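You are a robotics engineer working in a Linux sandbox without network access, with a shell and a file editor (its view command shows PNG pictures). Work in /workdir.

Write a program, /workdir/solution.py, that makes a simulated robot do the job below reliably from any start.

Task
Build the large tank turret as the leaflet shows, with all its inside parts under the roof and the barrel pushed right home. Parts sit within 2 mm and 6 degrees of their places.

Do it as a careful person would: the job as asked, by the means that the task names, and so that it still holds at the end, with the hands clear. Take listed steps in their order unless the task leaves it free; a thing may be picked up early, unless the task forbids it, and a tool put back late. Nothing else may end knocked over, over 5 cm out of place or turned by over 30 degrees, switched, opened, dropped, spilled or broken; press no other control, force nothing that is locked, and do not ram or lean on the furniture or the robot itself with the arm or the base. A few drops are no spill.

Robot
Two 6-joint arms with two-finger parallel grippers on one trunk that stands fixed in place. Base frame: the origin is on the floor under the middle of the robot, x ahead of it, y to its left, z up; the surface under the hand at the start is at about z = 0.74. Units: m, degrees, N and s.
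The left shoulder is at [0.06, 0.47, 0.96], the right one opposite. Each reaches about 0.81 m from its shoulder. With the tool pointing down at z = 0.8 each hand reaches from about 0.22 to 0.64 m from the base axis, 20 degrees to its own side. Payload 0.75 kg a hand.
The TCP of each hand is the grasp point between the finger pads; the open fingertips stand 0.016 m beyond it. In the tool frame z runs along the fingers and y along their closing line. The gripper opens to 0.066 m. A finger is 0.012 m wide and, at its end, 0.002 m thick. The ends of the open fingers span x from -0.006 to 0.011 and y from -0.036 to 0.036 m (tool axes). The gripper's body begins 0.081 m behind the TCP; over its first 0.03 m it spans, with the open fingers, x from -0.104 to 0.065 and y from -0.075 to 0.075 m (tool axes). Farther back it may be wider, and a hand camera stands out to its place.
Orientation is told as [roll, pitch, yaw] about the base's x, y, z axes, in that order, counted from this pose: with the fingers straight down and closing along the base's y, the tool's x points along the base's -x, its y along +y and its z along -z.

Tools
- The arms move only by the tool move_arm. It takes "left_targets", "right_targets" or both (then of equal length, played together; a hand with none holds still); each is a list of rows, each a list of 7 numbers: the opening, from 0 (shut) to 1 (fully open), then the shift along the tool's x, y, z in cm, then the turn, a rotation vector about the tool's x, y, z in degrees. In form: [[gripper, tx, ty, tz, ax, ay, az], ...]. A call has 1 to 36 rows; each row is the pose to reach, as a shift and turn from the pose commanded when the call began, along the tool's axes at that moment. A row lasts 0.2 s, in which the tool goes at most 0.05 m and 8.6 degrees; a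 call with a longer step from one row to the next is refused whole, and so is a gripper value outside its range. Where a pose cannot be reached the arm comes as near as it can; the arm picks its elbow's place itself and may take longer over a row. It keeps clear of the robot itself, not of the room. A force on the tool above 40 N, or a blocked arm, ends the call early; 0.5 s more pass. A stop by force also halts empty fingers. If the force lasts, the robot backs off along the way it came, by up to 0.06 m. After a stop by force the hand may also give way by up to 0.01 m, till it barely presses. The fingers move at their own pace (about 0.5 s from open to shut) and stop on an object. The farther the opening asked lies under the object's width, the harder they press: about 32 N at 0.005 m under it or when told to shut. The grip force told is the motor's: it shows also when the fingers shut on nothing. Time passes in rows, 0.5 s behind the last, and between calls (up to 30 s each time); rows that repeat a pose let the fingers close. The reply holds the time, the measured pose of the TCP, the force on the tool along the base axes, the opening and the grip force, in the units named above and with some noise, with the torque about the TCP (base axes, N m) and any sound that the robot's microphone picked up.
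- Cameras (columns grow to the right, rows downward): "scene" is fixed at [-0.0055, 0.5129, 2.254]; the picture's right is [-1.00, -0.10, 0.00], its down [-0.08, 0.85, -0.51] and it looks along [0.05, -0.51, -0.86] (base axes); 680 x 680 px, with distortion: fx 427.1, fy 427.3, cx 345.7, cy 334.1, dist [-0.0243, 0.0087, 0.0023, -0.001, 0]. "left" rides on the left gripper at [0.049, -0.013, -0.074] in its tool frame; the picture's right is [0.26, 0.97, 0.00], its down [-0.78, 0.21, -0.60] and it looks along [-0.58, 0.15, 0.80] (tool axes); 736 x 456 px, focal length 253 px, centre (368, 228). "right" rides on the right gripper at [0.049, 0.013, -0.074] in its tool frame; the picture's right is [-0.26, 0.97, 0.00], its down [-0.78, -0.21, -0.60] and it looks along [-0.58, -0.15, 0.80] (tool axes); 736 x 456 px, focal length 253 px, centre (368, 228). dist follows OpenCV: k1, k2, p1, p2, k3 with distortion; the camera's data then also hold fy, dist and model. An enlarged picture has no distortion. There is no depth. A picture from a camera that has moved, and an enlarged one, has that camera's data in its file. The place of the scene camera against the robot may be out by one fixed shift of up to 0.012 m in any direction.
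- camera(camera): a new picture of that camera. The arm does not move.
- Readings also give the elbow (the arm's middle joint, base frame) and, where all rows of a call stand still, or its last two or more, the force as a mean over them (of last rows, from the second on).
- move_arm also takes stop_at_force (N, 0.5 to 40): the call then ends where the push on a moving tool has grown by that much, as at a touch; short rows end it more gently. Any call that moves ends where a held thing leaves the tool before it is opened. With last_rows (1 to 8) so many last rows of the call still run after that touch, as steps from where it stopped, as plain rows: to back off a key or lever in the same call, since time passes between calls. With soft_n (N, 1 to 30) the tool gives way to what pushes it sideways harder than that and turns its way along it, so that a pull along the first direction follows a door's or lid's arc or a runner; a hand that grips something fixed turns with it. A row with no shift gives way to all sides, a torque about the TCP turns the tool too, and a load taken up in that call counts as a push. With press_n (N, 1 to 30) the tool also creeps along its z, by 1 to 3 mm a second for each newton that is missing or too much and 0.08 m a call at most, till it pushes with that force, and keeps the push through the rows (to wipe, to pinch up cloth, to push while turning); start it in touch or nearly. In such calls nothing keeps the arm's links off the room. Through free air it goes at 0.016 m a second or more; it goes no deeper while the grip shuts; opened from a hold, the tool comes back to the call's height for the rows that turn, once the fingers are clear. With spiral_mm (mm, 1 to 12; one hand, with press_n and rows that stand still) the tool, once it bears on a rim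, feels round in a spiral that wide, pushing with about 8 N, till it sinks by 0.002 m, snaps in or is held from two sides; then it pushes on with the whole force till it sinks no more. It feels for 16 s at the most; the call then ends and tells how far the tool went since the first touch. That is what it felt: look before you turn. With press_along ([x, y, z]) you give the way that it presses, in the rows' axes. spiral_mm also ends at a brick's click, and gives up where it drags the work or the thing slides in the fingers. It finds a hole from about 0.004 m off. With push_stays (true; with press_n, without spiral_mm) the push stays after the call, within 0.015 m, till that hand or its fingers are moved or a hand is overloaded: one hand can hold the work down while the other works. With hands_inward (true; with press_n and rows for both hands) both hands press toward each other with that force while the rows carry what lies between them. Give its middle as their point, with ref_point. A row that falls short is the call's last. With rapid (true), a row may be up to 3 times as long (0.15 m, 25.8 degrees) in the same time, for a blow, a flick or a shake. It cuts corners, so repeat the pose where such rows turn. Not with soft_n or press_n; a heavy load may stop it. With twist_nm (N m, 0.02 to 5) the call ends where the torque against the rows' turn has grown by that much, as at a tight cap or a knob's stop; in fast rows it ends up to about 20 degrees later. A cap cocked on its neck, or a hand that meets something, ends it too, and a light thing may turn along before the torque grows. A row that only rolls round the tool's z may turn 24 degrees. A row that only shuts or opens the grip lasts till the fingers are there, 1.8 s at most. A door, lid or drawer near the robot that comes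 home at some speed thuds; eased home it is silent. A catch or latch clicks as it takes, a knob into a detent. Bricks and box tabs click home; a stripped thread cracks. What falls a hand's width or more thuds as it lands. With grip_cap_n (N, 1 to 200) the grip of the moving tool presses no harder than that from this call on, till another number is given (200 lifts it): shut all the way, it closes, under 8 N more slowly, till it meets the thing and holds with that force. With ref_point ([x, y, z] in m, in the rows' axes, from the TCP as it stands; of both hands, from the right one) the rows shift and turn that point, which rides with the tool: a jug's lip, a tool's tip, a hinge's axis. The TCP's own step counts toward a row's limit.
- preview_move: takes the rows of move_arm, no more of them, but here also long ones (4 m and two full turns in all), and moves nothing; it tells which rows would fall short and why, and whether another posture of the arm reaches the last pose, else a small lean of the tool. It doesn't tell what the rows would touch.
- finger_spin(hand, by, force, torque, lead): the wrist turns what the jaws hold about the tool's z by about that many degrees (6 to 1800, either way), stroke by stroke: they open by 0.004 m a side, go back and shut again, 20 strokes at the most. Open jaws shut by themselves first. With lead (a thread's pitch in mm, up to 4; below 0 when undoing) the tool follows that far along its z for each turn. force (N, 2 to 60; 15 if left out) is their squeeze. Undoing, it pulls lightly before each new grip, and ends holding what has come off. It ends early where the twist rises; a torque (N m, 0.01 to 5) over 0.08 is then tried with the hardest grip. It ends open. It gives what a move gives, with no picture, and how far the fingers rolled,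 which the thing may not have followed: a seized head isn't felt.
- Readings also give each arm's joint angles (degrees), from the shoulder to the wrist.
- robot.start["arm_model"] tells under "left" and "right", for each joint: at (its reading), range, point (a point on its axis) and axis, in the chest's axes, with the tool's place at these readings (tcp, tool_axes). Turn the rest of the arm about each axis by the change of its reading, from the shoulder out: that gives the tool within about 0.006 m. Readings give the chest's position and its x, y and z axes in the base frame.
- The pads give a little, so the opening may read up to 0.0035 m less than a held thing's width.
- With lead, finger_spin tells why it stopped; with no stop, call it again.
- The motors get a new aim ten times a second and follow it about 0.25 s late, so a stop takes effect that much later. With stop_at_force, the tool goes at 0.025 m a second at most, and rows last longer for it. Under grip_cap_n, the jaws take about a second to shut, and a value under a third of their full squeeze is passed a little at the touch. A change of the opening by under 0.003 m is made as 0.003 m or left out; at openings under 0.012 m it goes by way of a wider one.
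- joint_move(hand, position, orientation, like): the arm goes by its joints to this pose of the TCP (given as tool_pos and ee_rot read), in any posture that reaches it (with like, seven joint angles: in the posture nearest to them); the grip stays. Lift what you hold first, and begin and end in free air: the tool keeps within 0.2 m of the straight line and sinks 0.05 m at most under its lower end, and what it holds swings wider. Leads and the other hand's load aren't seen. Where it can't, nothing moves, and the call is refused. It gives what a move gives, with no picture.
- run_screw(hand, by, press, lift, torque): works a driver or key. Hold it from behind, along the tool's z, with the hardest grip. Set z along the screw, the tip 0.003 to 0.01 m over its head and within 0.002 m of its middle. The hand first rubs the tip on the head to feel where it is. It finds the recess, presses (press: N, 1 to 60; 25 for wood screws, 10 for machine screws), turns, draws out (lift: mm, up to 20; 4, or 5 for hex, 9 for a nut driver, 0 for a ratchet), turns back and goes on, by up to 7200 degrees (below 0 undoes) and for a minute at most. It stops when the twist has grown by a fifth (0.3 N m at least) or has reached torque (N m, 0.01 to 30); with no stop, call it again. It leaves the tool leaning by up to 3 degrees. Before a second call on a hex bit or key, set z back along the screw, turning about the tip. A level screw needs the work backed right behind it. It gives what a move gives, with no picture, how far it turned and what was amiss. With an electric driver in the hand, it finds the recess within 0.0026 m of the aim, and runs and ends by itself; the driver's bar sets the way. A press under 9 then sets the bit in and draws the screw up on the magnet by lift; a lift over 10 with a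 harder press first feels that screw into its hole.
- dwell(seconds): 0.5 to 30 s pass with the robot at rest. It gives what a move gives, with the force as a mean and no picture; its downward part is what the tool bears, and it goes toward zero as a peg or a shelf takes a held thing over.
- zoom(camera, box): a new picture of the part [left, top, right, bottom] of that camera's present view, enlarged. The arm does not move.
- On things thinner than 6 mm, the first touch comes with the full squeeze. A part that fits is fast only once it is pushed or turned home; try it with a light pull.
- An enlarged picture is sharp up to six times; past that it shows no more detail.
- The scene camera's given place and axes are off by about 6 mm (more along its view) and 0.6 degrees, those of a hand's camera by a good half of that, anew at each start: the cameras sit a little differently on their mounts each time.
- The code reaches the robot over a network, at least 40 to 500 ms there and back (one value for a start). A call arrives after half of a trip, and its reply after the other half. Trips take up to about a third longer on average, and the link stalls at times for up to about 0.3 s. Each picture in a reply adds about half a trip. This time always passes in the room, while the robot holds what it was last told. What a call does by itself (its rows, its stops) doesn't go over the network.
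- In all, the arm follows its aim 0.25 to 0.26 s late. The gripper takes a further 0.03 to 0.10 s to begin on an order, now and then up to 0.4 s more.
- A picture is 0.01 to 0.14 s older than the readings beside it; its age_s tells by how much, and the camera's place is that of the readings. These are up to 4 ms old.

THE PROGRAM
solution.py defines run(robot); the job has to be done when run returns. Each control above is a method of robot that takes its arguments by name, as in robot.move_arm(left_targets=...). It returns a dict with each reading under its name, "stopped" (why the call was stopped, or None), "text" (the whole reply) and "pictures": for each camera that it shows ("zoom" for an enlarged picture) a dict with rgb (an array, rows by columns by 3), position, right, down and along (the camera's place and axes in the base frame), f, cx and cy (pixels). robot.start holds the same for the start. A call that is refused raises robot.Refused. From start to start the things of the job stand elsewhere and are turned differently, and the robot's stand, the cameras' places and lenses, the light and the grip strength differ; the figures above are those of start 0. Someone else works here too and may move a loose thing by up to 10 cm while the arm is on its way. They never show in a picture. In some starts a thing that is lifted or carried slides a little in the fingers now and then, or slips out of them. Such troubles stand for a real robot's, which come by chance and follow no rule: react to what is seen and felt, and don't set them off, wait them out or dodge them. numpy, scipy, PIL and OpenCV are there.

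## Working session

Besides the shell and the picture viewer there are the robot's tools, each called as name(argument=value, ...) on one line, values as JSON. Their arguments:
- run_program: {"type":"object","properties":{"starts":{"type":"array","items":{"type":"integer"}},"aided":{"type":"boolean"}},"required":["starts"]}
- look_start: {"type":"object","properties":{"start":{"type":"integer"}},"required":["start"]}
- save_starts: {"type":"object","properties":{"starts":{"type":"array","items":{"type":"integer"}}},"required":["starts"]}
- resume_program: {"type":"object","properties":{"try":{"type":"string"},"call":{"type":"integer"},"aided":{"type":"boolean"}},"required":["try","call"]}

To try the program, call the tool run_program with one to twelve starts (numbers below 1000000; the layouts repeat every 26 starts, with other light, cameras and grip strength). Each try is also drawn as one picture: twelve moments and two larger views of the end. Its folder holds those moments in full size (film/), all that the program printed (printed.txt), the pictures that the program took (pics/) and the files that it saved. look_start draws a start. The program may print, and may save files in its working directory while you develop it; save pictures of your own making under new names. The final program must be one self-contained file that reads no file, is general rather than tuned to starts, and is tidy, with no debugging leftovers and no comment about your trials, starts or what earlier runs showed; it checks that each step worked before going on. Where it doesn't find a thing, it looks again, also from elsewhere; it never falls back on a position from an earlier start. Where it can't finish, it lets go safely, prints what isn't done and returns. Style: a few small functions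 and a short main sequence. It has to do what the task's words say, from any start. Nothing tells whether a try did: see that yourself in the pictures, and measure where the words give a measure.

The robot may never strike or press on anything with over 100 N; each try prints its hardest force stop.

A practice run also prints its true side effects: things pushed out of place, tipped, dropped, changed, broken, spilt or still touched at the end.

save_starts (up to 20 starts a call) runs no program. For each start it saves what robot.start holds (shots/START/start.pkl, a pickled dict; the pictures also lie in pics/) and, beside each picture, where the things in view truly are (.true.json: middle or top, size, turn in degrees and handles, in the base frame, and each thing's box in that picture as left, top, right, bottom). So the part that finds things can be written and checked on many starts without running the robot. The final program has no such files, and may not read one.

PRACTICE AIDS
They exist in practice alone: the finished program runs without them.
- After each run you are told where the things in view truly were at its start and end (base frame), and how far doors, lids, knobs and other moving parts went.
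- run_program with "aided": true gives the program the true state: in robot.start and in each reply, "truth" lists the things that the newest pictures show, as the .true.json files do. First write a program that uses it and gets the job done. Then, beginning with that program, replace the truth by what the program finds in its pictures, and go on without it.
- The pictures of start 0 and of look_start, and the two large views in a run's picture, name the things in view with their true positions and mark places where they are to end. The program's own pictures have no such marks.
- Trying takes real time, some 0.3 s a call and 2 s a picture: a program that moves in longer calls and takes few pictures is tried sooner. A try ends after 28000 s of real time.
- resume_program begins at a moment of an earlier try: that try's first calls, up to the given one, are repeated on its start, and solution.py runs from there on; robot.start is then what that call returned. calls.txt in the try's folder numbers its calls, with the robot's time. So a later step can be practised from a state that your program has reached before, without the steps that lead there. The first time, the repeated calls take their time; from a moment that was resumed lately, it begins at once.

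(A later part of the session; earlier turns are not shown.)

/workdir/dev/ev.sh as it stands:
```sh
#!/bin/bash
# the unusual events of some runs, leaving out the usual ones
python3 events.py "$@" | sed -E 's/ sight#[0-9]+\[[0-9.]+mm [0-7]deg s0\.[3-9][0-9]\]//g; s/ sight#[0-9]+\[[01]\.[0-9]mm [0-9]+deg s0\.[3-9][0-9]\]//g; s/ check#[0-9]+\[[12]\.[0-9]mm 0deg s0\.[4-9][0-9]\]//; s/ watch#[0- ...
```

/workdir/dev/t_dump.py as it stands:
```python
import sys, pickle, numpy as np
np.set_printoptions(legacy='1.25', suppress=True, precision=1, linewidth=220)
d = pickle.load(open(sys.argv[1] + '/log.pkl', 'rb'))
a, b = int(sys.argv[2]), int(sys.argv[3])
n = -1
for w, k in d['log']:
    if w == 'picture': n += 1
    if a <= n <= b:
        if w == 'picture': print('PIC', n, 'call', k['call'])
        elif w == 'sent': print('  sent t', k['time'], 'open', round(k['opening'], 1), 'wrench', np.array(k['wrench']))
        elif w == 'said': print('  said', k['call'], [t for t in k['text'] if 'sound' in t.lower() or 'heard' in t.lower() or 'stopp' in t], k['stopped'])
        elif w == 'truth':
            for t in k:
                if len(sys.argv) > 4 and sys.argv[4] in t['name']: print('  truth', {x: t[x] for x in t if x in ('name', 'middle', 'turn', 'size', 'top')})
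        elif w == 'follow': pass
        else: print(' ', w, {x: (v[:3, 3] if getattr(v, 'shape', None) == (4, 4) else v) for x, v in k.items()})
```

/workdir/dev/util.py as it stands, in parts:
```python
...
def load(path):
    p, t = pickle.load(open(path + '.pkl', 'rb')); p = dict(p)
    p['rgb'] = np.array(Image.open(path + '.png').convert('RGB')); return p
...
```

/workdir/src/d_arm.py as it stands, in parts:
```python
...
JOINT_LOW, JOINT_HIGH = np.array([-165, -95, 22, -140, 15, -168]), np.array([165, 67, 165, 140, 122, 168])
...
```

View /workdir/pics/sheet.png

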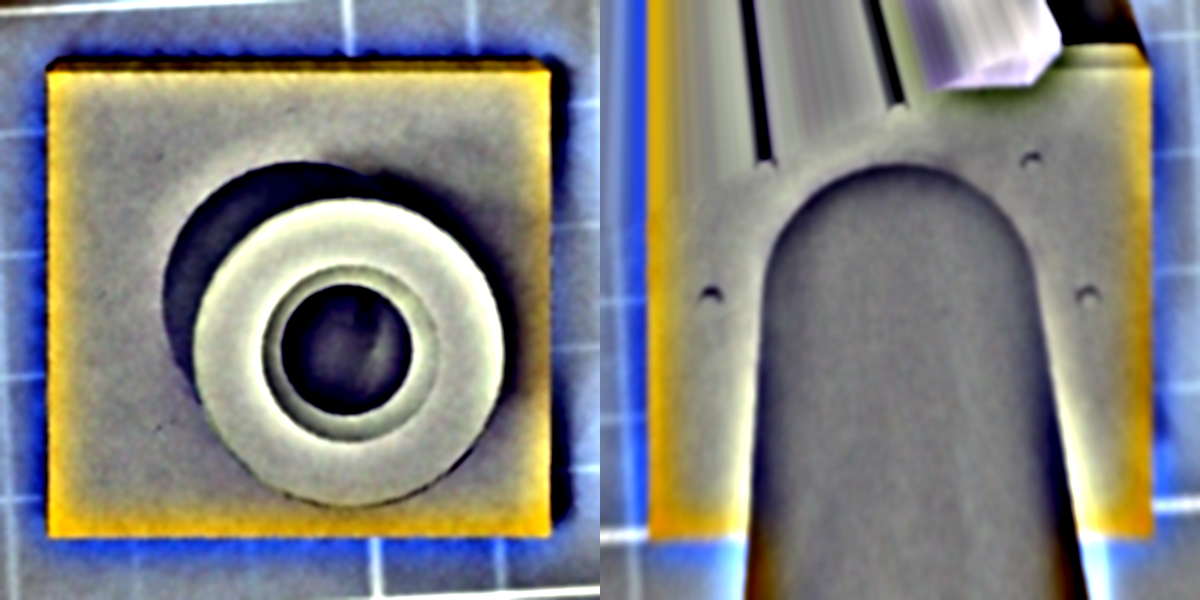

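run_program(starts=[86,93,94,95,96,97,98,99,100,101,102,103], aided=true)

```text
start 86: the program ran to its end; ended at 1286 s after 597 calls; force stops 0; side effects: none; picture: runs/043_start86/film.png
truly, at the start (base frame, m): model breech middle [0.42, 0.387, 0.766], turned 140.0 degrees; model radio middle [0.627, 0.181, 0.761], turned -68.0 degrees; stowage rack middle [0.573, -0.143, 0.763], turned -50.0 degrees; round turret seat middle [0.485, -0.161, 0.761], turned 150.0 degrees; round turret seat middle [0.438, 0.185, 0.761], turned -100.0 degrees; turret roof middle [0.563, 0.328, 0.76], turned -173.0 degrees; turret cupola middle [0.508, -0.265, 0.759], turned 101.0 degrees; wide cupola hatch middle [0.491, -0.398, 0.758], turned 167.0 degrees; small roof hatch middle [0.427, -0.054, 0.757], turned -42.0 degrees; turret mantlet middle [0.388, 0.002, 0.763], turned 1.0 degrees; model barrel middle [0.342, -0.089, 0.754], turned 90.0 degrees; turret project board middle [0.485, 0.0, 0.752], turned -90.0 degrees; large turret shell middle [0.54, 0.049, 0.773], turned -90.0 degrees
truly, at the end (base frame, m): turret roof middle [0.403, 0.213, 0.804], turned -108.0 degrees; turret cupola middle [0.429, 0.208, 0.81], turned 72.0 degrees; wide cupola hatch middle [0.429, 0.208, 0.825], turned -98.0 degrees; small roof hatch middle [0.375, 0.216, 0.808], turned 71.0 degrees; turret mantlet middle [0.37, 0.108, 0.775], turned -108.0 degrees; model barrel middle [0.336, 0.004, 0.769], turned -108.0 degrees; large turret shell middle [0.402, 0.208, 0.773], turned -108.0 degrees
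[] 116

start 93: the program ran to its end; ended at 1587 s after 653 calls; force stops 0; side effects: none; picture: runs/043_start93/film.png
truly, at the start (base frame, m): model breech middle [0.444, 0.327, 0.766], turned 114.0 degrees; model radio middle [0.543, 0.166, 0.761], turned 156.0 degrees; stowage rack middle [0.447, 0.196, 0.763], turned 131.0 degrees; round turret seat middle [0.634, 0.144, 0.761], turned 42.0 degrees; round turret seat middle [0.591, -0.243, 0.761], turned 33.0 degrees; turret roof middle [0.666, 0.28, 0.76], turned 11.0 degrees; turret cupola middle [0.479, -0.326, 0.759], turned 81.0 degrees; wide cupola hatch middle [0.525, -0.424, 0.758], turned 154.0 degrees; small roof hatch middle [0.389, -0.419, 0.757], turned -76.0 degrees; turret mantlet middle [0.427, 0.04, 0.763], turned 121.0 degrees; model barrel middle [0.423, -0.213, 0.764], turned -90.0 degrees; turret project board middle [0.535, -0.05, 0.752], turned -90.0 degrees; large turret shell middle [0.59, -0.001, 0.773], turned -90.0 degrees
truly, at the end (base frame, m): turret roof middle [0.436, 0.193, 0.804], turned -116.0 degrees; turret cupola middle [0.46, 0.183, 0.81], turned 125.0 degrees; wide cupola hatch middle [0.459, 0.183, 0.825], turned -123.0 degrees; small roof hatch middle [0.408, 0.2, 0.808], turned -116.0 degrees; turret mantlet middle [0.387, 0.094, 0.775], turned -116.0 degrees; model barrel middle [0.339, -0.004, 0.769], turned -116.0 degrees; large turret shell middle [0.433, 0.188, 0.773], turned -116.0 degrees
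the seat is no longer where it was
[] 129

start 94: the program ran to its end; ended at 1405 s after 672 calls; force stops 0; side effects: none; picture: runs/043_start94/film.png
truly, at the start (base frame, m): model breech middle [0.381, 0.104, 0.766], turned 172.0 degrees; model radio middle [0.477, 0.215, 0.761], turned 101.0 degrees; stowage rack middle [0.476, -0.009, 0.763], turned -35.0 degrees; round turret seat middle [0.37, 0.178, 0.753], turned -80.0 degrees; round turret seat middle [0.491, 0.274, 0.761], turned -87.0 degrees; turret roof middle [0.661, 0.294, 0.76], turned -36.0 degrees; turret cupola middle [0.583, -0.361, 0.759], turned -38.0 degrees; wide cupola hatch middle [0.5, -0.459, 0.755], turned 121.0 degrees; small roof hatch middle [0.409, -0.414, 0.757], turned 57.0 degrees; turret mantlet middle [0.617, -0.24, 0.763], turned 81.0 degrees; model barrel middle [0.389, -0.095, 0.754], turned -100.0 degrees; turret project board middle [0.535, -0.05, 0.752], turned -90.0 degrees; large turret shell middle [0.59, -0.001, 0.773], turned -90.0 degrees
truly, at the end (base frame, m): turret roof middle [0.445, 0.208, 0.804], turned -118.0 degrees; turret cupola middle [0.47, 0.197, 0.81], turned -58.0 degrees; wide cupola hatch middle [0.47, 0.198, 0.825], turned 164.0 degrees; small roof hatch middle [0.418, 0.216, 0.808], turned 62.0 degrees; turret mantlet middle [0.393, 0.111, 0.775], turned -118.0 degrees; model barrel middle [0.341, 0.015, 0.769], turned -118.0 degrees; large turret shell middle [0.443, 0.204, 0.773], turned -118.0 degrees
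[] 120

start 95: the program ran to its end; ended at 1488 s after 580 calls; force stops 0; side effects: none; picture: runs/043_start95/film.png
truly, at the start (base frame, m): model breech middle [0.365, 0.144, 0.766], turned -111.0 degrees; model radio middle [0.41, 0.374, 0.761], turned 3.0 degrees; stowage rack middle [0.365, 0.059, 0.763], turned 77.0 degrees; round turret seat middle [0.326, 0.0, 0.753], turned 11.0 degrees; round turret seat middle [0.357, 0.381, 0.761], turned 0.0 degrees; turret roof middle [0.573, 0.305, 0.76], turned -78.0 degrees; turret cupola middle [0.532, -0.315, 0.759], turned -25.0 degrees; wide cupola hatch middle [0.424, -0.438, 0.75], turned 14.0 degrees; small roof hatch middle [0.325, -0.259, 0.754], turned -58.0 degrees; turret mantlet middle [0.483, -0.098, 0.763], turned 155.0 degrees; model barrel middle [0.373, -0.163, 0.764], turned -90.0 degrees; turret project board middle [0.485, 0.0, 0.752], turned -90.0 degrees; large turret shell middle [0.54, 0.049, 0.773], turned -90.0 degrees
truly, at the end (base frame, m): turret roof middle [0.392, 0.225, 0.804], turned -109.0 degrees; turret cupola middle [0.419, 0.217, 0.81], turned -169.0 degrees; wide cupola hatch middle [0.418, 0.217, 0.825], turned -54.0 degrees; small roof hatch middle [0.364, 0.228, 0.808], turned -109.0 degrees; turret mantlet middle [0.357, 0.121, 0.775], turned -109.0 degrees; model barrel middle [0.32, 0.018, 0.768], turned -110.0 degrees; large turret shell middle [0.391, 0.22, 0.773], turned -109.0 degrees
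[] 124

start 96: the program ran to its end; ended at 2195 s after 834 calls; force stops 0; side effects: none; picture: runs/043_start96/film.png
truly, at the start (base frame, m): model breech middle [0.461, 0.392, 0.766], turned -120.0 degrees; model radio middle [0.324, 0.294, 0.758], turned -42.0 degrees; stowage rack middle [0.447, 0.219, 0.763], turned 155.0 degrees; round turret seat middle [0.322, 0.014, 0.753], turned 116.0 degrees; round turret seat middle [0.523, -0.089, 0.761], turned 13.0 degrees; turret roof middle [0.599, 0.311, 0.76], turned 172.0 degrees; turret cupola middle [0.534, -0.29, 0.759], turned -17.0 degrees; wide cupola hatch middle [0.462, -0.345, 0.758], turned -127.0 degrees; small roof hatch middle [0.355, -0.414, 0.75], turned -63.0 degrees; turret mantlet middle [0.423, 0.024, 0.763], turned -64.0 degrees; model barrel middle [0.39, -0.186, 0.754], turned -38.0 degrees; turret project board middle [0.485, 0.0, 0.752], turned -90.0 degrees; large turret shell middle [0.54, 0.049, 0.773], turned -90.0 degrees
truly, at the end (base frame, m): turret roof middle [0.399, 0.244, 0.804], turned -109.0 degrees; turret cupola middle [0.424, 0.236, 0.81], turned -110.0 degrees; wide cupola hatch middle [0.424, 0.236, 0.825], turned -177.0 degrees; small roof hatch middle [0.371, 0.247, 0.808], turned 71.0 degrees; turret mantlet middle [0.361, 0.129, 0.766], turned -109.0 degrees; model barrel middle [0.325, 0.026, 0.755], turned -109.0 degrees; large turret shell middle [0.398, 0.239, 0.773], turned -109.0 degrees
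the right arm was stopped: out of reach
the right arm was stopped: out of reach
[] 136

start 97: the program ran to its end; ended at 1556 s after 698 calls; force stops 0; side effects: none; picture: runs/043_start97/film.png
truly, at the start (base frame, m): model breech middle [0.525, 0.317, 0.766], turned -164.0 degrees; model radio middle [0.399, 0.359, 0.761], turned 140.0 degrees; stowage rack middle [0.37, 0.222, 0.759], turned 4.0 degrees; round turret seat middle [0.466, 0.27, 0.761], turned -5.0 degrees; round turret seat middle [0.44, 0.091, 0.761], turned -65.0 degrees; turret roof middle [0.662, 0.453, 0.758], turned -25.0 degrees; turret cupola middle [0.526, -0.31, 0.756], turned 98.0 degrees; wide cupola hatch middle [0.474, -0.23, 0.758], turned -44.0 degrees; small roof hatch middle [0.547, -0.118, 0.757], turned -56.0 degrees; turret mantlet middle [0.587, -0.036, 0.763], turned -28.0 degrees; model barrel middle [0.347, -0.021, 0.746], turned -103.0 degrees; turret project board middle [0.535, 0.1, 0.752], turned -90.0 degrees; large turret shell middle [0.59, 0.149, 0.773], turned -90.0 degrees
truly, at the end (base frame, m): turret roof middle [0.454, 0.233, 0.804], turned -121.0 degrees; turret cupola middle [0.478, 0.22, 0.81], turned 58.0 degrees; wide cupola hatch middle [0.478, 0.22, 0.825], turned -93.0 degrees; small roof hatch middle [0.427, 0.242, 0.808], turned -121.0 degrees; turret mantlet middle [0.397, 0.139, 0.775], turned -121.0 degrees; model barrel middle [0.341, 0.045, 0.769], turned -121.0 degrees; large turret shell middle [0.451, 0.229, 0.773], turned -121.0 degrees
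the left arm was stopped: stopped in row 6 (left hand): the held thing left the tool; the commanded pose is now the measured one
[] 130

start 98: the program ran to its end; ended at 1406 s after 628 calls; force stops 0; side effects: none; picture: runs/043_start98/film.png
truly, at the start (base frame, m): model breech middle [0.344, 0.175, 0.766], turned -3.0 degrees; model radio middle [0.321, 0.311, 0.758], turned 29.0 degrees; stowage rack middle [0.428, -0.025, 0.763], turned -123.0 degrees; round turret seat middle [0.414, 0.328, 0.761], turned -7.0 degrees; round turret seat middle [0.58, -0.159, 0.761], turned -95.0 degrees; turret roof middle [0.564, 0.295, 0.76], turned 65.0 degrees; turret cupola middle [0.455, -0.368, 0.759], turned -56.0 degrees; wide cupola hatch middle [0.539, -0.326, 0.758], turned 74.0 degrees; small roof hatch middle [0.327, -0.218, 0.754], turned -105.0 degrees; turret mantlet middle [0.446, -0.154, 0.763], turned -88.0 degrees; model barrel middle [0.373, -0.213, 0.764], turned -90.0 degrees; turret project board middle [0.485, -0.05, 0.752], turned -90.0 degrees; large turret shell middle [0.54, -0.001, 0.773], turned -90.0 degrees; turret leaflet middle [0.783, -0.131, 0.873], turned -91.0 degrees
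truly, at the end (base frame, m): turret roof middle [0.393, 0.209, 0.804], turned -107.0 degrees; turret cupola middle [0.419, 0.203, 0.81], turned -51.0 degrees; wide cupola hatch middle [0.419, 0.203, 0.825], turned 137.0 degrees; small roof hatch middle [0.365, 0.212, 0.808], turned 73.0 degrees; turret mantlet middle [0.361, 0.104, 0.775], turned -107.0 degrees; model barrel middle [0.328, 0.0, 0.768], turned -108.0 degrees; large turret shell middle [0.392, 0.205, 0.773], turned -107.0 degrees
[] 120

start 99: the program ran to its end; ended at 1207 s after 580 calls; force stops 0; side effects: none; picture: runs/043_start99/film.png
truly, at the start (base frame, m): model breech middle [0.313, 0.28, 0.766], turned 45.0 degrees; model radio middle [0.349, 0.339, 0.761], turned 5.0 degrees; stowage rack middle [0.366, -0.008, 0.763], turned -95.0 degrees; round turret seat middle [0.398, 0.379, 0.761], turned -126.0 degrees; round turret seat middle [0.291, -0.076, 0.761], turned -84.0 degrees; turret roof middle [0.526, 0.346, 0.76], turned -72.0 degrees; turret cupola middle [0.475, -0.232, 0.759], turned -98.0 degrees; wide cupola hatch middle [0.448, -0.373, 0.758], turned -178.0 degrees; turret mantlet middle [0.473, -0.114, 0.763], turned 3.0 degrees; model barrel middle [0.323, -0.163, 0.764], turned -90.0 degrees; large turret shell middle [0.49, 0.049, 0.773], turned -90.0 degrees; turret project board middle [0.435, 0.0, 0.752], turned -90.0 degrees; duster middle [0.531, -0.662, 0.756], its own corners [[0.473, -0.726, 0.741], [0.433, -0.654, 0.743], [0.617, -0.644, 0.741], [0.597, -0.731, 0.741]], 27% lying open; turret leaflet middle [0.721, 0.003, 0.873], turned -86.0 degrees
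truly, at the end (base frame, m): turret roof middle [0.39, 0.208, 0.804], turned -110.0 degrees; turret cupola middle [0.416, 0.201, 0.81], turned -109.0 degrees; wide cupola hatch middle [0.416, 0.201, 0.825], turned -179.0 degrees; small roof hatch middle [0.362, 0.212, 0.808], turned -109.0 degrees; turret mantlet middle [0.353, 0.105, 0.775], turned -110.0 degrees; model barrel middle [0.316, 0.002, 0.769], turned -110.0 degrees; large turret shell middle [0.388, 0.204, 0.773], turned -110.0 degrees; duster middle [0.531, -0.662, 0.756], its own corners [[0.473, -0.726, 0.741], [0.433, -0.654, 0.743], [0.617, -0.644, 0.741], [0.597, -0.731, 0.741]], 27% lying open
[] 111

start 100: the program ran to its end; ended at 1780 s after 676 calls; force stops 0; side effects: none; picture: runs/043_start100/film.png
truly, at the start (base frame, m): model breech middle [0.686, 0.232, 0.751], turned 69.0 degrees; model radio middle [0.336, 0.296, 0.761], turned -9.0 degrees; stowage rack middle [0.448, 0.146, 0.763], turned -131.0 degrees; round turret seat middle [0.448, -0.109, 0.761], turned -89.0 degrees; round turret seat middle [0.325, 0.12, 0.753], turned -165.0 degrees; turret roof middle [0.478, 0.329, 0.76], turned 52.0 degrees; turret cupola middle [0.519, -0.362, 0.759], turned 48.0 degrees; wide cupola hatch middle [0.491, -0.272, 0.758], turned -167.0 degrees; small roof hatch middle [0.581, -0.166, 0.757], turned 13.0 degrees; turret mantlet middle [0.499, -0.174, 0.763], turned 37.0 degrees; model barrel middle [0.396, -0.161, 0.754], turned -92.0 degrees; turret project board middle [0.485, -0.05, 0.752], turned -90.0 degrees; large turret shell middle [0.54, -0.001, 0.773], turned -90.0 degrees
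truly, at the end (base frame, m): turret roof middle [0.393, 0.158, 0.804], turned -111.0 degrees; turret cupola middle [0.419, 0.15, 0.81], turned 10.0 degrees; wide cupola hatch middle [0.419, 0.15, 0.825], turned 166.0 degrees; small roof hatch middle [0.365, 0.162, 0.808], turned 71.0 degrees; turret mantlet middle [0.354, 0.055, 0.775], turned -111.0 degrees; model barrel middle [0.316, -0.047, 0.769], turned -111.0 degrees; large turret shell middle [0.391, 0.154, 0.773], turned -111.0 degrees
[] 128

start 101: the program ran to its end; ended at 1264 s after 598 calls; force stops 0; side effects: none; picture: runs/043_start101/film.png
truly, at the start (base frame, m): model breech middle [0.36, 0.285, 0.766], turned 87.0 degrees; model radio middle [0.321, 0.149, 0.757], turned -5.0 degrees; stowage rack middle [0.347, 0.07, 0.763], turned 0.0 degrees; round turret seat middle [0.577, -0.177, 0.761], turned -37.0 degrees; round turret seat middle [0.441, -0.007, 0.761], turned -10.0 degrees; turret roof middle [0.51, 0.272, 0.76], turned -69.0 degrees; turret cupola middle [0.551, -0.307, 0.759], turned -146.0 degrees; wide cupola hatch middle [0.469, -0.445, 0.758], turned -77.0 degrees; small roof hatch middle [0.327, -0.364, 0.754], turned 46.0 degrees; turret mantlet middle [0.428, -0.071, 0.763], turned 101.0 degrees; model barrel middle [0.373, -0.213, 0.764], turned -90.0 degrees; large turret shell middle [0.54, -0.001, 0.773], turned -90.0 degrees; turret project board middle [0.485, -0.05, 0.752], turned -90.0 degrees; turret leaflet middle [0.788, 0.076, 0.873], turned -97.0 degrees
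truly, at the end (base frame, m): turret roof middle [0.393, 0.148, 0.804], turned -110.0 degrees; turret cupola middle [0.419, 0.141, 0.81], turned 130.0 degrees; wide cupola hatch middle [0.419, 0.141, 0.825], turned -125.0 degrees; small roof hatch middle [0.365, 0.152, 0.808], turned -109.0 degrees; turret mantlet middle [0.355, 0.045, 0.775], turned -111.0 degrees; model barrel middle [0.316, -0.057, 0.769], turned -111.0 degrees; large turret shell middle [0.392, 0.144, 0.773], turned -111.0 degrees
[] 119

start 102: the program ran to its end; ended at 1683 s after 725 calls; force stops 0; side effects: none; picture: runs/043_start102/film.png
truly, at the start (base frame, m): model breech middle [0.312, 0.155, 0.758], turned 93.0 degrees; model radio middle [0.375, 0.161, 0.761], turned -19.0 degrees; stowage rack middle [0.425, 0.27, 0.763], turned -154.0 degrees; round turret seat middle [0.535, -0.087, 0.761], turned -109.0 degrees; round turret seat middle [0.418, 0.373, 0.761], turned -70.0 degrees; turret roof middle [0.552, 0.255, 0.76], turned 2.0 degrees; turret cupola middle [0.458, -0.417, 0.755], turned 178.0 degrees; wide cupola hatch middle [0.472, -0.283, 0.758], turned -178.0 degrees; small roof hatch middle [0.344, -0.384, 0.757], turned 126.0 degrees; turret mantlet middle [0.535, -0.218, 0.763], turned 170.0 degrees; model barrel middle [0.373, -0.163, 0.764], turned -90.0 degrees; turret project board middle [0.485, 0.0, 0.752], turned -90.0 degrees; large turret shell middle [0.54, 0.049, 0.773], turned -90.0 degrees
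truly, at the end (base frame, m): turret roof middle [0.397, 0.227, 0.804], turned -103.0 degrees; turret cupola middle [0.424, 0.222, 0.81], turned -103.0 degrees; wide cupola hatch middle [0.423, 0.222, 0.825], turned -118.0 degrees; small roof hatch middle [0.368, 0.227, 0.808], turned -103.0 degrees; turret mantlet middle [0.372, 0.12, 0.775], turned -103.0 degrees; model barrel middle [0.347, 0.013, 0.768], turned -103.0 degrees; large turret shell middle [0.396, 0.222, 0.773], turned -103.0 degrees
[] 130

start 103: the program ran to its end; ended at 1537 s after 673 calls; force stops 0; side effects: none; picture: runs/043_start103/film.png
truly, at the start (base frame, m): model breech middle [0.278, 0.308, 0.766], turned 11.0 degrees; model radio middle [0.293, 0.094, 0.761], turned 4.0 degrees; stowage rack middle [0.506, -0.158, 0.763], turned -122.0 degrees; round turret seat middle [0.262, 0.228, 0.75], turned -89.0 degrees; round turret seat middle [0.364, 0.087, 0.761], turned 51.0 degrees; turret roof middle [0.47, 0.397, 0.76], turned -114.0 degrees; turret cupola middle [0.401, -0.32, 0.759], turned 123.0 degrees; wide cupola hatch middle [0.366, -0.209, 0.758], turned -179.0 degrees; small roof hatch middle [0.277, -0.301, 0.754], turned 116.0 degrees; turret mantlet middle [0.412, -0.122, 0.763], turned -176.0 degrees; model barrel middle [0.323, -0.113, 0.764], turned -90.0 degrees; turret project board middle [0.435, 0.05, 0.752], turned -90.0 degrees; large turret shell middle [0.49, 0.099, 0.773], turned -90.0 degrees; duster middle [0.531, -0.612, 0.756], its own corners [[0.473, -0.676, 0.741], [0.433, -0.604, 0.743], [0.617, -0.594, 0.741], [0.597, -0.681, 0.741]], 27% lying open; turret leaflet middle [0.752, 0.086, 0.873], turned -104.0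 degrees
truly, at the end (base frame, m): turret roof middle [0.363, 0.224, 0.804], turned -89.0 degrees; turret cupola middle [0.389, 0.227, 0.81], turned -90.0 degrees; wide cupola hatch middle [0.389, 0.227, 0.825], turned 52.0 degrees; small roof hatch middle [0.336, 0.217, 0.808], turned 91.0 degrees; turret mantlet middle [0.366, 0.114, 0.775], turned -89.0 degrees; model barrel middle [0.367, 0.005, 0.768], turned -89.0 degrees; large turret shell middle [0.363, 0.219, 0.773], turned -89.0 degrees; duster middle [0.531, -0.612, 0.756], its own corners [[0.473, -0.676, 0.741], [0.433, -0.604, 0.743], [0.617, -0.594, 0.741], [0.597, -0.681, 0.741]], 27% lying open; turret project board middle [0.435, 0.05, 0.752], turned -90.0 degrees
[] 131
```

```bash
cd /workdir/dev && ./ev.sh ../runs/043_start*;  python3 judge.py ../runs/043_start* | grep -v "\. \. \. \. \. \. \. \. \. \. \.$"; sed -i "s/        elif w == 'follow': pass/        elif w in ('follow', 'state'): pass/" t_dump.py; python3 events.py ../runs/043_start96 | grep -i "mantlet\|barrel\|roof" | cut -c1-900
```

```text
043_start100: site9 P(rack) P(seat) P(shell)
  breech@245: P sight#56[9.1mm 11deg s0.19] sight#57[0.0mm 0deg s0.20] P pick#58[9.0mm 2deg s0.48] P P pick#64[26.0mm 12deg s0.48] P pick#65[3.1mm 12deg s0.75]www I1.8 
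  wide hatch@545: P Pww I2.5 www I1.3 
043_start101: site9 P(rack) P(radio) P(shell)
043_start102: site9 P(rack) P(radio) P(breech) P(shell)
  cupola@483: P pick#88[3.0mm 11deg s0.43] P I0.8 
  barrel@589: P 23/1 23/3 23/6 23/8 16/0 13/0 9/0 5/0 1/0 1/1 2/4 1/7 1/9 watch#114[7mm s0.32]
043_start103: search#24(rack>rack 0.30) search#25(rack>rack 0.29) site3 P(seat) P(seat) sight#32[5.7mm 0deg s0.18] P(seat) P(shell)
  barrel@589: P 21/0 15/0 13/0 7/0 3/-0 0/-0 -1/1 -1/3 -1/5 -2/7 watch#115[6mm s0.40]
043_start86: site3 P(seat) P(shell)
  cupola@418: P P pick#82[0.3mm 9deg s0.68]www I2.1 
043_start93: site5 P(rack) P(mantlet) P(shell)
  rack@129: Pw I0.1  check#39[0.9mm 0deg s0.26]
  seat@189: P pick#45[2.3mm 0deg s0.03] !!#45 the seat is no longer where it was!! P I-2.3 
  barrel@568: P pick#114[11.9mm 0deg s0.76] P pick#115[4.6mm 0deg s0.88] 19/-0 15/-0 11/-0 6/-0 2/0 2/3 0/5 0/9 -0/11
043_start94: site12 P(radio) P(seat) P(seat) P(breech) P(shell)
043_start95: site3 P(rack) P(breech) P(shell)
043_start96: site3 P(rack) P(shell)
  barrel@530: P 18/-0 14/-0 10/-0 7/-0 3/-0 2/3 1/5 -2/6 -2/8 -3/11 !!#103 the right arm was stopped: out of reach!! P watch#106[20mm s0.32] 21/0 17/0 13/0 10/1 11/4 10/6 10/8 5/1 4/4 3/6 3/9 sight#113[4.8mm 0deg s0.25] 20/-0 14/-0 11/-0 9/-0 !!#115 the right arm was stopped: out of reach!! P pick#116[30.1mm 0deg s0.70] P pick#117[15.1mm 0deg s0.65] P pick#118[5.5mm 0deg s0.71] 5/-0 2/-0 -1/-0 -1/1 -1/4 -2/7 -2/10 check#121[2.7mm 0deg s0.28]
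043_start97: site12 P(rack) P(seat) P(breech) P(shell)
  roof@370: P !!#73 the left arm was stopped: stopped in row 6 (left hand): the held thing left!! P I0.3 
043_start98: site3 P(breech) P(shell) sight#30[6.2mm 6deg s0.26]
043_start99: site0 P(shell)
043_start96 . . . . . mantl [10 1 -8] y0 t6 . . . . barre [10  0 -14] y0 t0
043_start98 . . . . . . . . cupol [1 -1 0] y-4 t0 . .
  mantlet@295: P P I-0.3 
  roof@350: P I0.3 
  barrel@530: P sight#101[8.5mm 0deg s0.39] 18/-0 14/-0 10/-0 7/-0 3/-0 2/3 1/5 -2/6 -2/8 -3/11 !!#103 the right arm was stopped: out of reach!! P watch#106[20mm s0.32] sight#109[5.3mm 0deg s0.31] 21/0 17/0 13/0 10/1 11/4 10/6 10/8 sight#111[5.5mm 0deg s0.34] 5/1 4/4 3/6 3/9 sight#113[4.8mm 0deg s0.25] sight#115[5.6mm 0deg s0.31] 20/-0 14/-0 11/-0 9/-0 !!#115 the right arm was stopped: out of reach!! P pick#116[30.1mm 0deg s0.70] P pick#117[15.1mm 0deg s0.65] P pick#118[5.5mm 0deg s0.71] sight#120[7.7mm 0deg s0.34] 5/-0 2/-0 -1/-0 -1/1 -1/4 -2/7 -2/10 check#121[2.7mm 0deg s0.28]
```

```bash
cd /workdir/dev && python3 t_dump.py ../runs/043_start96 102 107 | grep -v "said [0-9]* \[\] None" | cut -c1-200 | tail -62; python3 - <<'E'
import pickle, numpy as np
L = pickle.load(open('../runs/043_start96/log.pkl', 'rb'))['log']
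n = -1; pend = None
for w, k in L:
    if w == 'truth': pend = k
    if w == 'said' and k['stopped'] is None and any('reach' in t for t in k['text']): print(k)
    if w == 'picture':
        n += 1
        if n >= 100:
            print(n, [(t['name'][-7:], t['centre'], t['yaw'], t['tilt']) for t in (pend['things'] if isinstance(pend, dict) else pend) if any(s in t['name'] for s in ('mantlet', 'barrel', 'shell', 'roof'))and 'hatch' not in t['name']])
E
```

```text
  sent t 1543.9 open 11.7 wrench [ 1.7  2.3  1.3 -0.3  0.1 -0. ]
  sent t 1547.7 open 11.7 wrench [ 1.9  3.5  0.8 -0.2  0.1  0.1]
  shove {'back': -10.062658620172414, 'given': 6.121492986798754, 'short': -1.5756686396751673, 'off': array([ 1.4, -2.9, -0.1])}
  sent t 1550.1 open 11.7 wrench [-11.2 -21.9   0.6   0.   -0.1   0. ]
  sent t 1553.9 open 11.7 wrench [ 5.1  8.4  2.2 -0.2  0.1 -0.1]
  shove {'back': -14.062658620172414, 'given': 7.970971631247408, 'short': -2.3741834336422807, 'off': array([ 1.2, -4.2, -1.9])}
  sent t 1556.6 open 11.7 wrench [ -8.1 -17.8   1.7   0.1  -0.1  -0. ]
  sent t 1560.5 open 11.7 wrench [-0.2 -1.7  0.9  0.1 -0.   0.1]
  shove {'back': -18.062658620172414, 'given': 10.677398838582976, 'short': -3.019178317370729, 'off': array([ 1.5, -4.9, -2.3])}
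  sent t 1563.4 open 11.7 wrench [ 5.3 11.1  1.1 -0.3  0.1  0.1]
  trouble {'text': 'the right arm was stopped: out of reach'}
  sent t 1567.0 open 23.7 wrench [ 2.9 -1.4 -0.5  0.1  0.1  0. ]
  sent t 1572.3 open 23.7 wrench [-2.6  1.  -0.8  0.1  0.1  0. ]
  sent t 1575.7 open 11.7 wrench [ 2.1  4.1 -4.7 -0.1  0.1 -0. ]
  sent t 1578.8 open 11.7 wrench [ 0.2  1.   0.3 -0.1 -0.   0. ]
  sent t 1587.0 open 11.7 wrench [ 3.8  1.   0.7 -0.   0.1  0. ]
  sent t 1593.9 open 11.7 wrench [-5.1 -4.1 -1.9  0.  -0.1  0. ]
  sent t 1597.3 open 11.7 wrench [ 2.6  1.5 -1.   0.   0.   0. ]
  sent t 1599.5 open 11.7 wrench [ 0.1 -0.9 -0.6  0.   0.   0.1]
  nudge {'miss': 1.993911108193273}
  sent t 1601.6 open 11.7 wrench [-0.7 -1.1  0.2 -0.1  0.1  0. ]
  nudge {'miss': 0.5113166735950868}
  sent t 1603.6 open 11.7 wrench [-0.2  0.3  0.2  0.1 -0.1 -0.1]
  push {'lag': 1.912162850435152, 'off': array([-1.7, -1.6, -1.9]), 'force': [-0.2, 0.3, 0.2]}
  sent t 1605.6 open 11.7 wrench [-0.2  0.3  2.8 -0.1 -0.  -0.1]
  push {'lag': 1.9435628239932612, 'off': array([-1.8, -1.7, -1.9]), 'force': [-0.2, 0.3, 2.8]}
  sent t 1607.5 open 11.7 wrench [ 1.7  1.8  2.6 -0.  -0.   0. ]
  push {'lag': 1.8578239064546551, 'off': array([-2.2, -2. , -1.9]), 'force': [1.7, 1.8, 2.6]}
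  sent t 1609.7 open 19.5 wrench [-1.8 -0.6 -0.3 -0.1  0.1 -0. ]
  sent t 1612.3 open 19.5 wrench [ 0.3  0.8 -1.5  0.   0.  -0. ]
  sent t 1615.0 open 19.5 wrench [-0.1  0.3 -2.3  0.1  0.  -0. ]
  sent t 1620.5 open 19.5 wrench [ 2.6  1.4  0.9  0.   0.1 -0. ]
  plan {'part': 'barrel', 'total': 1.7122960439779986}
  sent t 1624.0 open 66.0 wrench [5.4 0.4 1.6 0.  0.1 0.1]
  sent t 1629.5 open 66.0 wrench [-5.3 -3.5  0.4 -0.1 -0.1 -0. ]
PIC 104 call 618
  pick {'part': 'barrel', 'was': array([ 323.8, -123.8,  755.7]), 'T': array([ 324.9, -125.5,  759.3]), 'score': 0.7698572813663014, 'grip': array([-12.9,   0. ,  43.3])}
  sent t 1632.5 open 29.9 wrench [ 0.1 -0.8 -1.  -0.1  0.1 -0.1]
  sent t 1635.5 open 29.9 wrench [-0.2  0.6 -1.1  0.1 -0.1  0. ]
  nudge {'miss': 1.1623961658957116}
  sent t 1637.8 open 29.9 wrench [ 1.9  0.3 -0.4  0.   0.1  0.1]
  nudge {'miss': 0.6447921523041907}
  sent t 1639.9 open 29.9 wrench [-4.1 -4.   0.5  0.  -0.1 -0.1]
  nudge {'miss': 0.40735115835292396}
  sent t 1642.1 open 11.7 wrench [-2.  -1.4  0.   0.1 -0.1 -0.1]
  gripped {'opening': 11.700000000000001, 'width': 12.299999999999999, 'miss': array([-0.4, -0.8, -0.4])}
  sent t 1644.3 open 11.7 wrench [ 1.5  2.1 -3.4 -0.1 -0.  -0. ]
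PIC 105 call 625
  sight {'part': 'barrel', 'was': array([ 325.9, -125.3,  776.2]), 'T': array([ 326. , -125.2,  776.1]), 'score': 0.7077279426422423, 'opening': 11.700000000000001}
  sent t 1648.2 open 11.7 wrench [ 5.7  5.  -0.6 -0.2  0.1 -0. ]
  sent t 1652.5 open 11.7 wrench [ 0.7  1.2 -1.3 -0.1 -0.  -0. ]
  sent t 1655.7 open 11.7 wrench [-4.5 -6.5 -0.2  0.1 -0.  -0.1]
  sent t 1657.9 open 66.0 wrench [ 3.5 -1.4 -2.8  0.  -0.1  0.1]
  sent t 1661.6 open 66.0 wrench [ 1.5 -0.4 -0.4  0.1  0.  -0. ]
PIC 106 call 631
  watch {'was': array([390.6, 201.8, 747.8]), 'T': array([400.2, 219.1, 746.5]), 'score': 0.3175373559893498}
  sent t 1667.3 open 66.0 wrench [ 0.  -0.7 -0.5 -0.   0.1  0. ]
PIC 107 call 633
  watch {'was': array([400.2, 219.1, 746.5]), 'T': array([398.7, 219.7, 747.4]), 'score': 0.41487507694905096}
  sight {'part': 'barrel', 'was': array([330.1,  45.2, 770.9]), 'T': array([330. ,  42.8, 768.9]), 'score': 0.2757378154605354, 'opening': 11.700000000000001}
  sent t 1672.4 open 11.7 wrench [ 0.7  0.3 -1.2 -0.   0.   0.1]
  sent t 1677.0 open 66.0 wrench [-1.9  1.7 -0.3 -0.1 -0.1  0. ]
100 [('et roof', [0.386, 0.2, 0.804], -111.0, 0), ('mantlet', [0.346, 0.097, 0.775], -111.0, 1), (' barrel', [0.291, -0.043, 0.766], -111.0, 8), ('t shell', [0.384, 0.195, 0.773], -111.0, 0)]
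101 [('et roof', [0.386, 0.2, 0.804], -111.0, 0), ('mantlet', [0.346, 0.097, 0.775], -111.0, 1), (' barrel', [0.291, -0.042, 0.767], -111.0, 9), ('t shell', [0.384, 0.195, 0.773], -111.0, 0)]
102 [('et roof', [0.386, 0.2, 0.804], -111.0, 0), ('mantlet', [0.346, 0.097, 0.775], -111.0, 1), (' barrel', [0.295, -0.035, 0.772], -111.0, 0), ('t shell', [0.384, 0.195, 0.773], -111.0, 0)]
103 [('et roof', [0.386, 0.2, 0.804], -111.0, 0), ('mantlet', [0.346, 0.097, 0.775], -111.0, 1), (' barrel', [0.295, -0.035, 0.772], -111.0, 1), ('t shell', [0.384, 0.195, 0.773], -111.0, 0)]
{'call': 597, 'text': ['right hand out of reach, approached as far as the arm can: row 1 (row 1: joint 2 at its end (1 is at the shoulder); short by 0.012 m and 2.0 degrees)', "right joints allow a turn about the tool's z of: [180.0, -160.0]"], 'stopped': None}
104 [('et roof', [0.394, 0.218, 0.804], -111.0, 0), ('mantlet', [0.306, -0.118, 0.758], -37.0, 3), (' barrel', [0.393, -0.184, 0.756], -38.0, 1), ('t shell', [0.393, 0.213, 0.773], -111.0, 0)]
105 [('et roof', [0.394, 0.218, 0.804], -111.0, 0), ('mantlet', [0.307, -0.117, 0.775], -38.0, 1), (' barrel', [0.393, -0.184, 0.773], -38.0, 2), ('t shell', [0.393, 0.213, 0.773], -111.0, 0)]
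106 [('et roof', [0.394, 0.218, 0.804], -111.0, 0), ('mantlet', [0.331, 0.059, 0.77], -111.0, 2), (' barrel', [0.293, -0.043, 0.769], -111.0, 1), ('t shell', [0.393, 0.213, 0.773], -111.0, 0)]
107 [('et roof', [0.394, 0.218, 0.804], -111.0, 0), ('mantlet', [0.332, 0.059, 0.77], -111.0, 2), (' barrel', [0.293, -0.043, 0.77], -111.0, 1), ('t shell', [0.393, 0.213, 0.773], -111.0, 0)]
108 [('et roof', [0.394, 0.218, 0.804], -111.0, 0), ('mantlet', [0.345, 0.087, 0.774], -111.0, 4), (' barrel', [0.307, -0.015, 0.768], -111.0, 3), ('t shell', [0.393, 0.213, 0.773], -111.0, 0)]
109 [('et roof', [0.394, 0.218, 0.804], -111.0, 0), ('mantlet', [0.345, 0.087, 0.774], -111.0, 4), (' barrel', [0.307, -0.015, 0.769], -111.0, 3), ('t shell', [0.393, 0.213, 0.773], -111.0, 0)]
110 [('et roof', [0.396, 0.226, 0.804], -110.0, 0), ('mantlet', [0.357, 0.113, 0.767], -111.0, 3), (' barrel', [0.318, 0.011, 0.761], -111.0, 3), ('t shell', [0.394, 0.222, 0.773], -110.0, 0)]
111 [('et roof', [0.396, 0.226, 0.804], -110.0, 0), ('mantlet', [0.357, 0.113, 0.767], -111.0, 3), (' barrel', [0.318, 0.011, 0.762], -111.0, 3), ('t shell', [0.394, 0.222, 0.773], -110.0, 0)]
112 [('et roof', [0.397, 0.234, 0.804], -110.0, 0), ('mantlet', [0.344, 0.086, 0.775], -110.0, 7), (' barrel', [0.306, -0.016, 0.763], -110.0, 7), ('t shell', [0.396, 0.23, 0.773], -110.0, 0)]
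113 [('et roof', [0.397, 0.234, 0.804], -110.0, 0), ('mantlet', [0.344, 0.087, 0.776], -110.0, 7), (' barrel', [0.306, -0.015, 0.764], -110.0, 7), ('t shell', [0.396, 0.23, 0.773], -110.0, 0)]
114 [('et roof', [0.397, 0.234, 0.804], -110.0, 0), ('mantlet', [0.349, 0.091, 0.768], -111.0, 1), (' barrel', [0.311, -0.012, 0.767], -110.0, 1), ('t shell', [0.396, 0.23, 0.773], -110.0, 0)]
115 [('et roof', [0.397, 0.234, 0.804], -110.0, 0), ('mantlet', [0.349, 0.091, 0.768], -111.0, 1), (' barrel', [0.311, -0.011, 0.767], -110.0, 1), ('t shell', [0.396, 0.23, 0.773], -110.0, 0)]
{'call': 768, 'text': ['right hand out of reach, approached as far as the arm can: row 1 (row 1: joint 2 at its end (1 is at the shoulder); short by 0.011 m and 1.0 degrees)', "right joints allow a turn about the tool's z of: [180.0, -160.0]"], 'stopped': None}
116 [('et roof', [0.397, 0.234, 0.804], -110.0, 0), ('mantlet', [0.353, 0.112, 0.765], -110.0, 7), (' barrel', [0.315, 0.01, 0.755], -110.0, 7), ('t shell', [0.396, 0.229, 0.773], -110.0, 0)]
117 [('et roof', [0.397, 0.234, 0.804], -110.0, 0), ('mantlet', [0.353, 0.112, 0.765], -110.0, 7), (' barrel', [0.315, 0.01, 0.755], -110.0, 7), ('t shell', [0.396, 0.229, 0.773], -110.0, 0)]
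118 [('et roof', [0.397, 0.234, 0.804], -110.0, 0), ('mantlet', [0.353, 0.112, 0.765], -110.0, 7), (' barrel', [0.315, 0.01, 0.755], -110.0, 7), ('t shell', [0.396, 0.229, 0.773], -110.0, 0)]
119 [('et roof', [0.397, 0.234, 0.804], -110.0, 0), ('mantlet', [0.353, 0.112, 0.766], -110.0, 6), (' barrel', [0.316, 0.01, 0.755], -110.0, 7), ('t shell', [0.396, 0.229, 0.773], -110.0, 0)]
120 [('et roof', [0.397, 0.234, 0.804], -110.0, 0), ('mantlet', [0.353, 0.112, 0.766], -110.0, 6), (' barrel', [0.316, 0.01, 0.755], -110.0, 7), ('t shell', [0.396, 0.229, 0.773], -110.0, 0)]
121 [('et roof', [0.399, 0.244, 0.804], -109.0, 0), ('mantlet', [0.361, 0.129, 0.766], -109.0, 6), (' barrel', [0.325, 0.026, 0.755], -109.0, 32), ('t shell', [0.398, 0.239, 0.773], -109.0, 0)]
```

```bash
cd /workdir/dev && cat > t_shove.py <<'E'
from env import *
import glob
rows = []
for f in sorted(glob.glob('../runs/0[34]*_start*/log.pkl')):
    if int(f.split('/')[2][:3]) < 35: continue
    try: D = pickle.load(open(f, 'rb')); L = D['log']
    except Exception: continue
    if not D['cal']: continue
    off = D['cal'][1][1][0]
    worst = None; sent = None; chk = []; last = None; grip = None
    for w, k in L:
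        if w == 'pick': g = k['grip']
        if w == 'sent' and k['side'] == 'right': sent = k
        if w == 'shove':
            q = sent['command'] - off; s = np.minimum(q - JOINT_LOW, JOINT_HIGH - q)
            if worst is None or s.min() < worst[0]: worst = (s.min(), s.argmin(), q, k['back'], g)
        if w == 'check' and k['part'] == 'barrel': chk.append((round(k['score'], 2), round(k['drift'], 1)))
    if worst: rows.append((worst[0], f.split('/')[2], worst, chk))
for r in sorted(rows, key=lambda r: r[0])[:14]: print(r[1], round(r[0], 1), r[2][1], r[2][2].round(0), round(r[2][3]), r[2][4][:3, 2].round(2), r[3])
print(np.quantile([r[0] for r in rows], [.1, .25, .5, .75]))
print(sorted((c, r[1]) for r in rows for c in r[3])[:12])
print(sorted((c[::-1], r[1]) for r in rows for c in r[3])[-8:])
E
python3 t_shove.py; python3 - <<'E'
import pickle
D = pickle.load(open('/workdir/runs/043_start96/log.pkl', 'rb'))
for j in D['start']['arm_model']['right']['joints'] if 'joints' in D['start']['arm_model']['right'] else D['start']['arm_model']['right']: print(j)
E
```

```text
043_start96 -9.8 2 [63. 74. 12. -3. 95. -9.] 8 [ 0.99  0.   -0.14] [(np.float64(0.28), np.float64(2.7))]
035_start47 0.2 1 [ 78.  67.  41. -51.  75.  20.] -15 [ 0.98 -0.17 -0.14] [(np.float64(0.52), np.float64(2.0))]
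036_start42 2.1 1 [61. 65. 31. -2. 74. 11.] -15 [ 0.99  0.   -0.14] [(np.float64(0.42), np.float64(1.8))]
038_start63 3.5 1 [ 62.  64.  35. -10.  70.  -7.] -17 [ 0.98  0.17 -0.14] [(np.float64(0.66), np.float64(1.6))]
043_start102 4.2 1 [ 64.  63.  36.  -8.  75. -10.] -14 [ 0.99  0.   -0.14] [(np.float64(0.78), np.float64(2.7))]
040_start89 5.1 1 [ 62.  62.  38. -10.  67.  -8.] -17 [ 0.98  0.17 -0.14] [(np.float64(0.71), np.float64(1.9))]
038_start68 5.4 1 [61. 62. 37. -2. 70. 11.] -15 [ 0.99  0.   -0.14] [(np.float64(0.48), np.float64(2.1))]
043_start97 5.5 1 [61. 62. 39. -3. 64. -0.] -17 [ 0.96  0.   -0.28] [(np.float64(0.52), np.float64(1.4))]
037_start55 5.8 1 [64. 61. 39. -7. 78. -0.] -21 [ 0.87 -0.5  -0.  ] [(np.float64(0.71), np.float64(2.7))]
035_start26 6.0 1 [58. 61. 39.  6. 71. -5.] -15 [ 0.96  0.   -0.28] [(np.float64(0.48), np.float64(1.9))]
040_start83 6.2 1 [61. 61. 39. -5. 69. -8.] -13 [ 0.99  0.   -0.14] [(np.float64(0.55), np.float64(2.1))]
036_start37 6.8 1 [61. 60. 41. -0. 69.  1.] -18 [ 0.98  0.17 -0.14] [(np.float64(0.47), np.float64(1.5))]
036_start31 7.6 1 [62. 59. 42. -6. 67. -8.] -18 [ 0.99  0.   -0.14] [(np.float64(0.73), np.float64(2.5))]
035_start35 7.6 1 [ 57.  59.  44.  13.  70. -20.] -15 [ 0.99  0.   -0.14] [(np.float64(0.77), np.float64(1.9))]
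[ 5.77 10.05 13.29 16.53]
[((np.float64(0.28), np.float64(2.7)), '043_start96'), ((np.float64(0.4), np.float64(1.2)), '043_start93'), ((np.float64(0.42), np.float64(1.8)), '036_start42'), ((np.float64(0.42), np.float64(2.2)), '037_start56'), ((np.float64(0.42), np.float64(2.2)), '038_start67'), ((np.float64(0.44), np.float64(1.2)), '037_start52'), ((np.float64(0.44), np.float64(2.0)), '040_start77'), ((np.float64(0.45), np.float64(1.7)), '037_start41'), ((np.float64(0.45), np.float64(1.7)), '039_start71'), ((np.float64(0.46), np.float64(1.4)), '035_start45'), ((np.float64(0.46), np.float64(2.4)), '039_start78'), ((np.float64(0.47), np.float64(1.5)), '036_start37')]
[((np.float64(2.5), np.float64(0.75)), '043_start86'), ((np.float64(2.5), np.float64(0.82)), '038_start59'), ((np.float64(2.6), np.float64(0.85)), '040_start85'), ((np.float64(2.7), np.float64(0.28)), '043_start96'), ((np.float64(2.7), np.float64(0.64)), '038_start62'), ((np.float64(2.7), np.float64(0.71)), '037_start55'), ((np.float64(2.7), np.float64(0.78)), '043_start102'), ((np.float64(2.8), np.float64(0.7)), '037_start57')]
at
range
point
axis
slides
tcp
tool_axes
```

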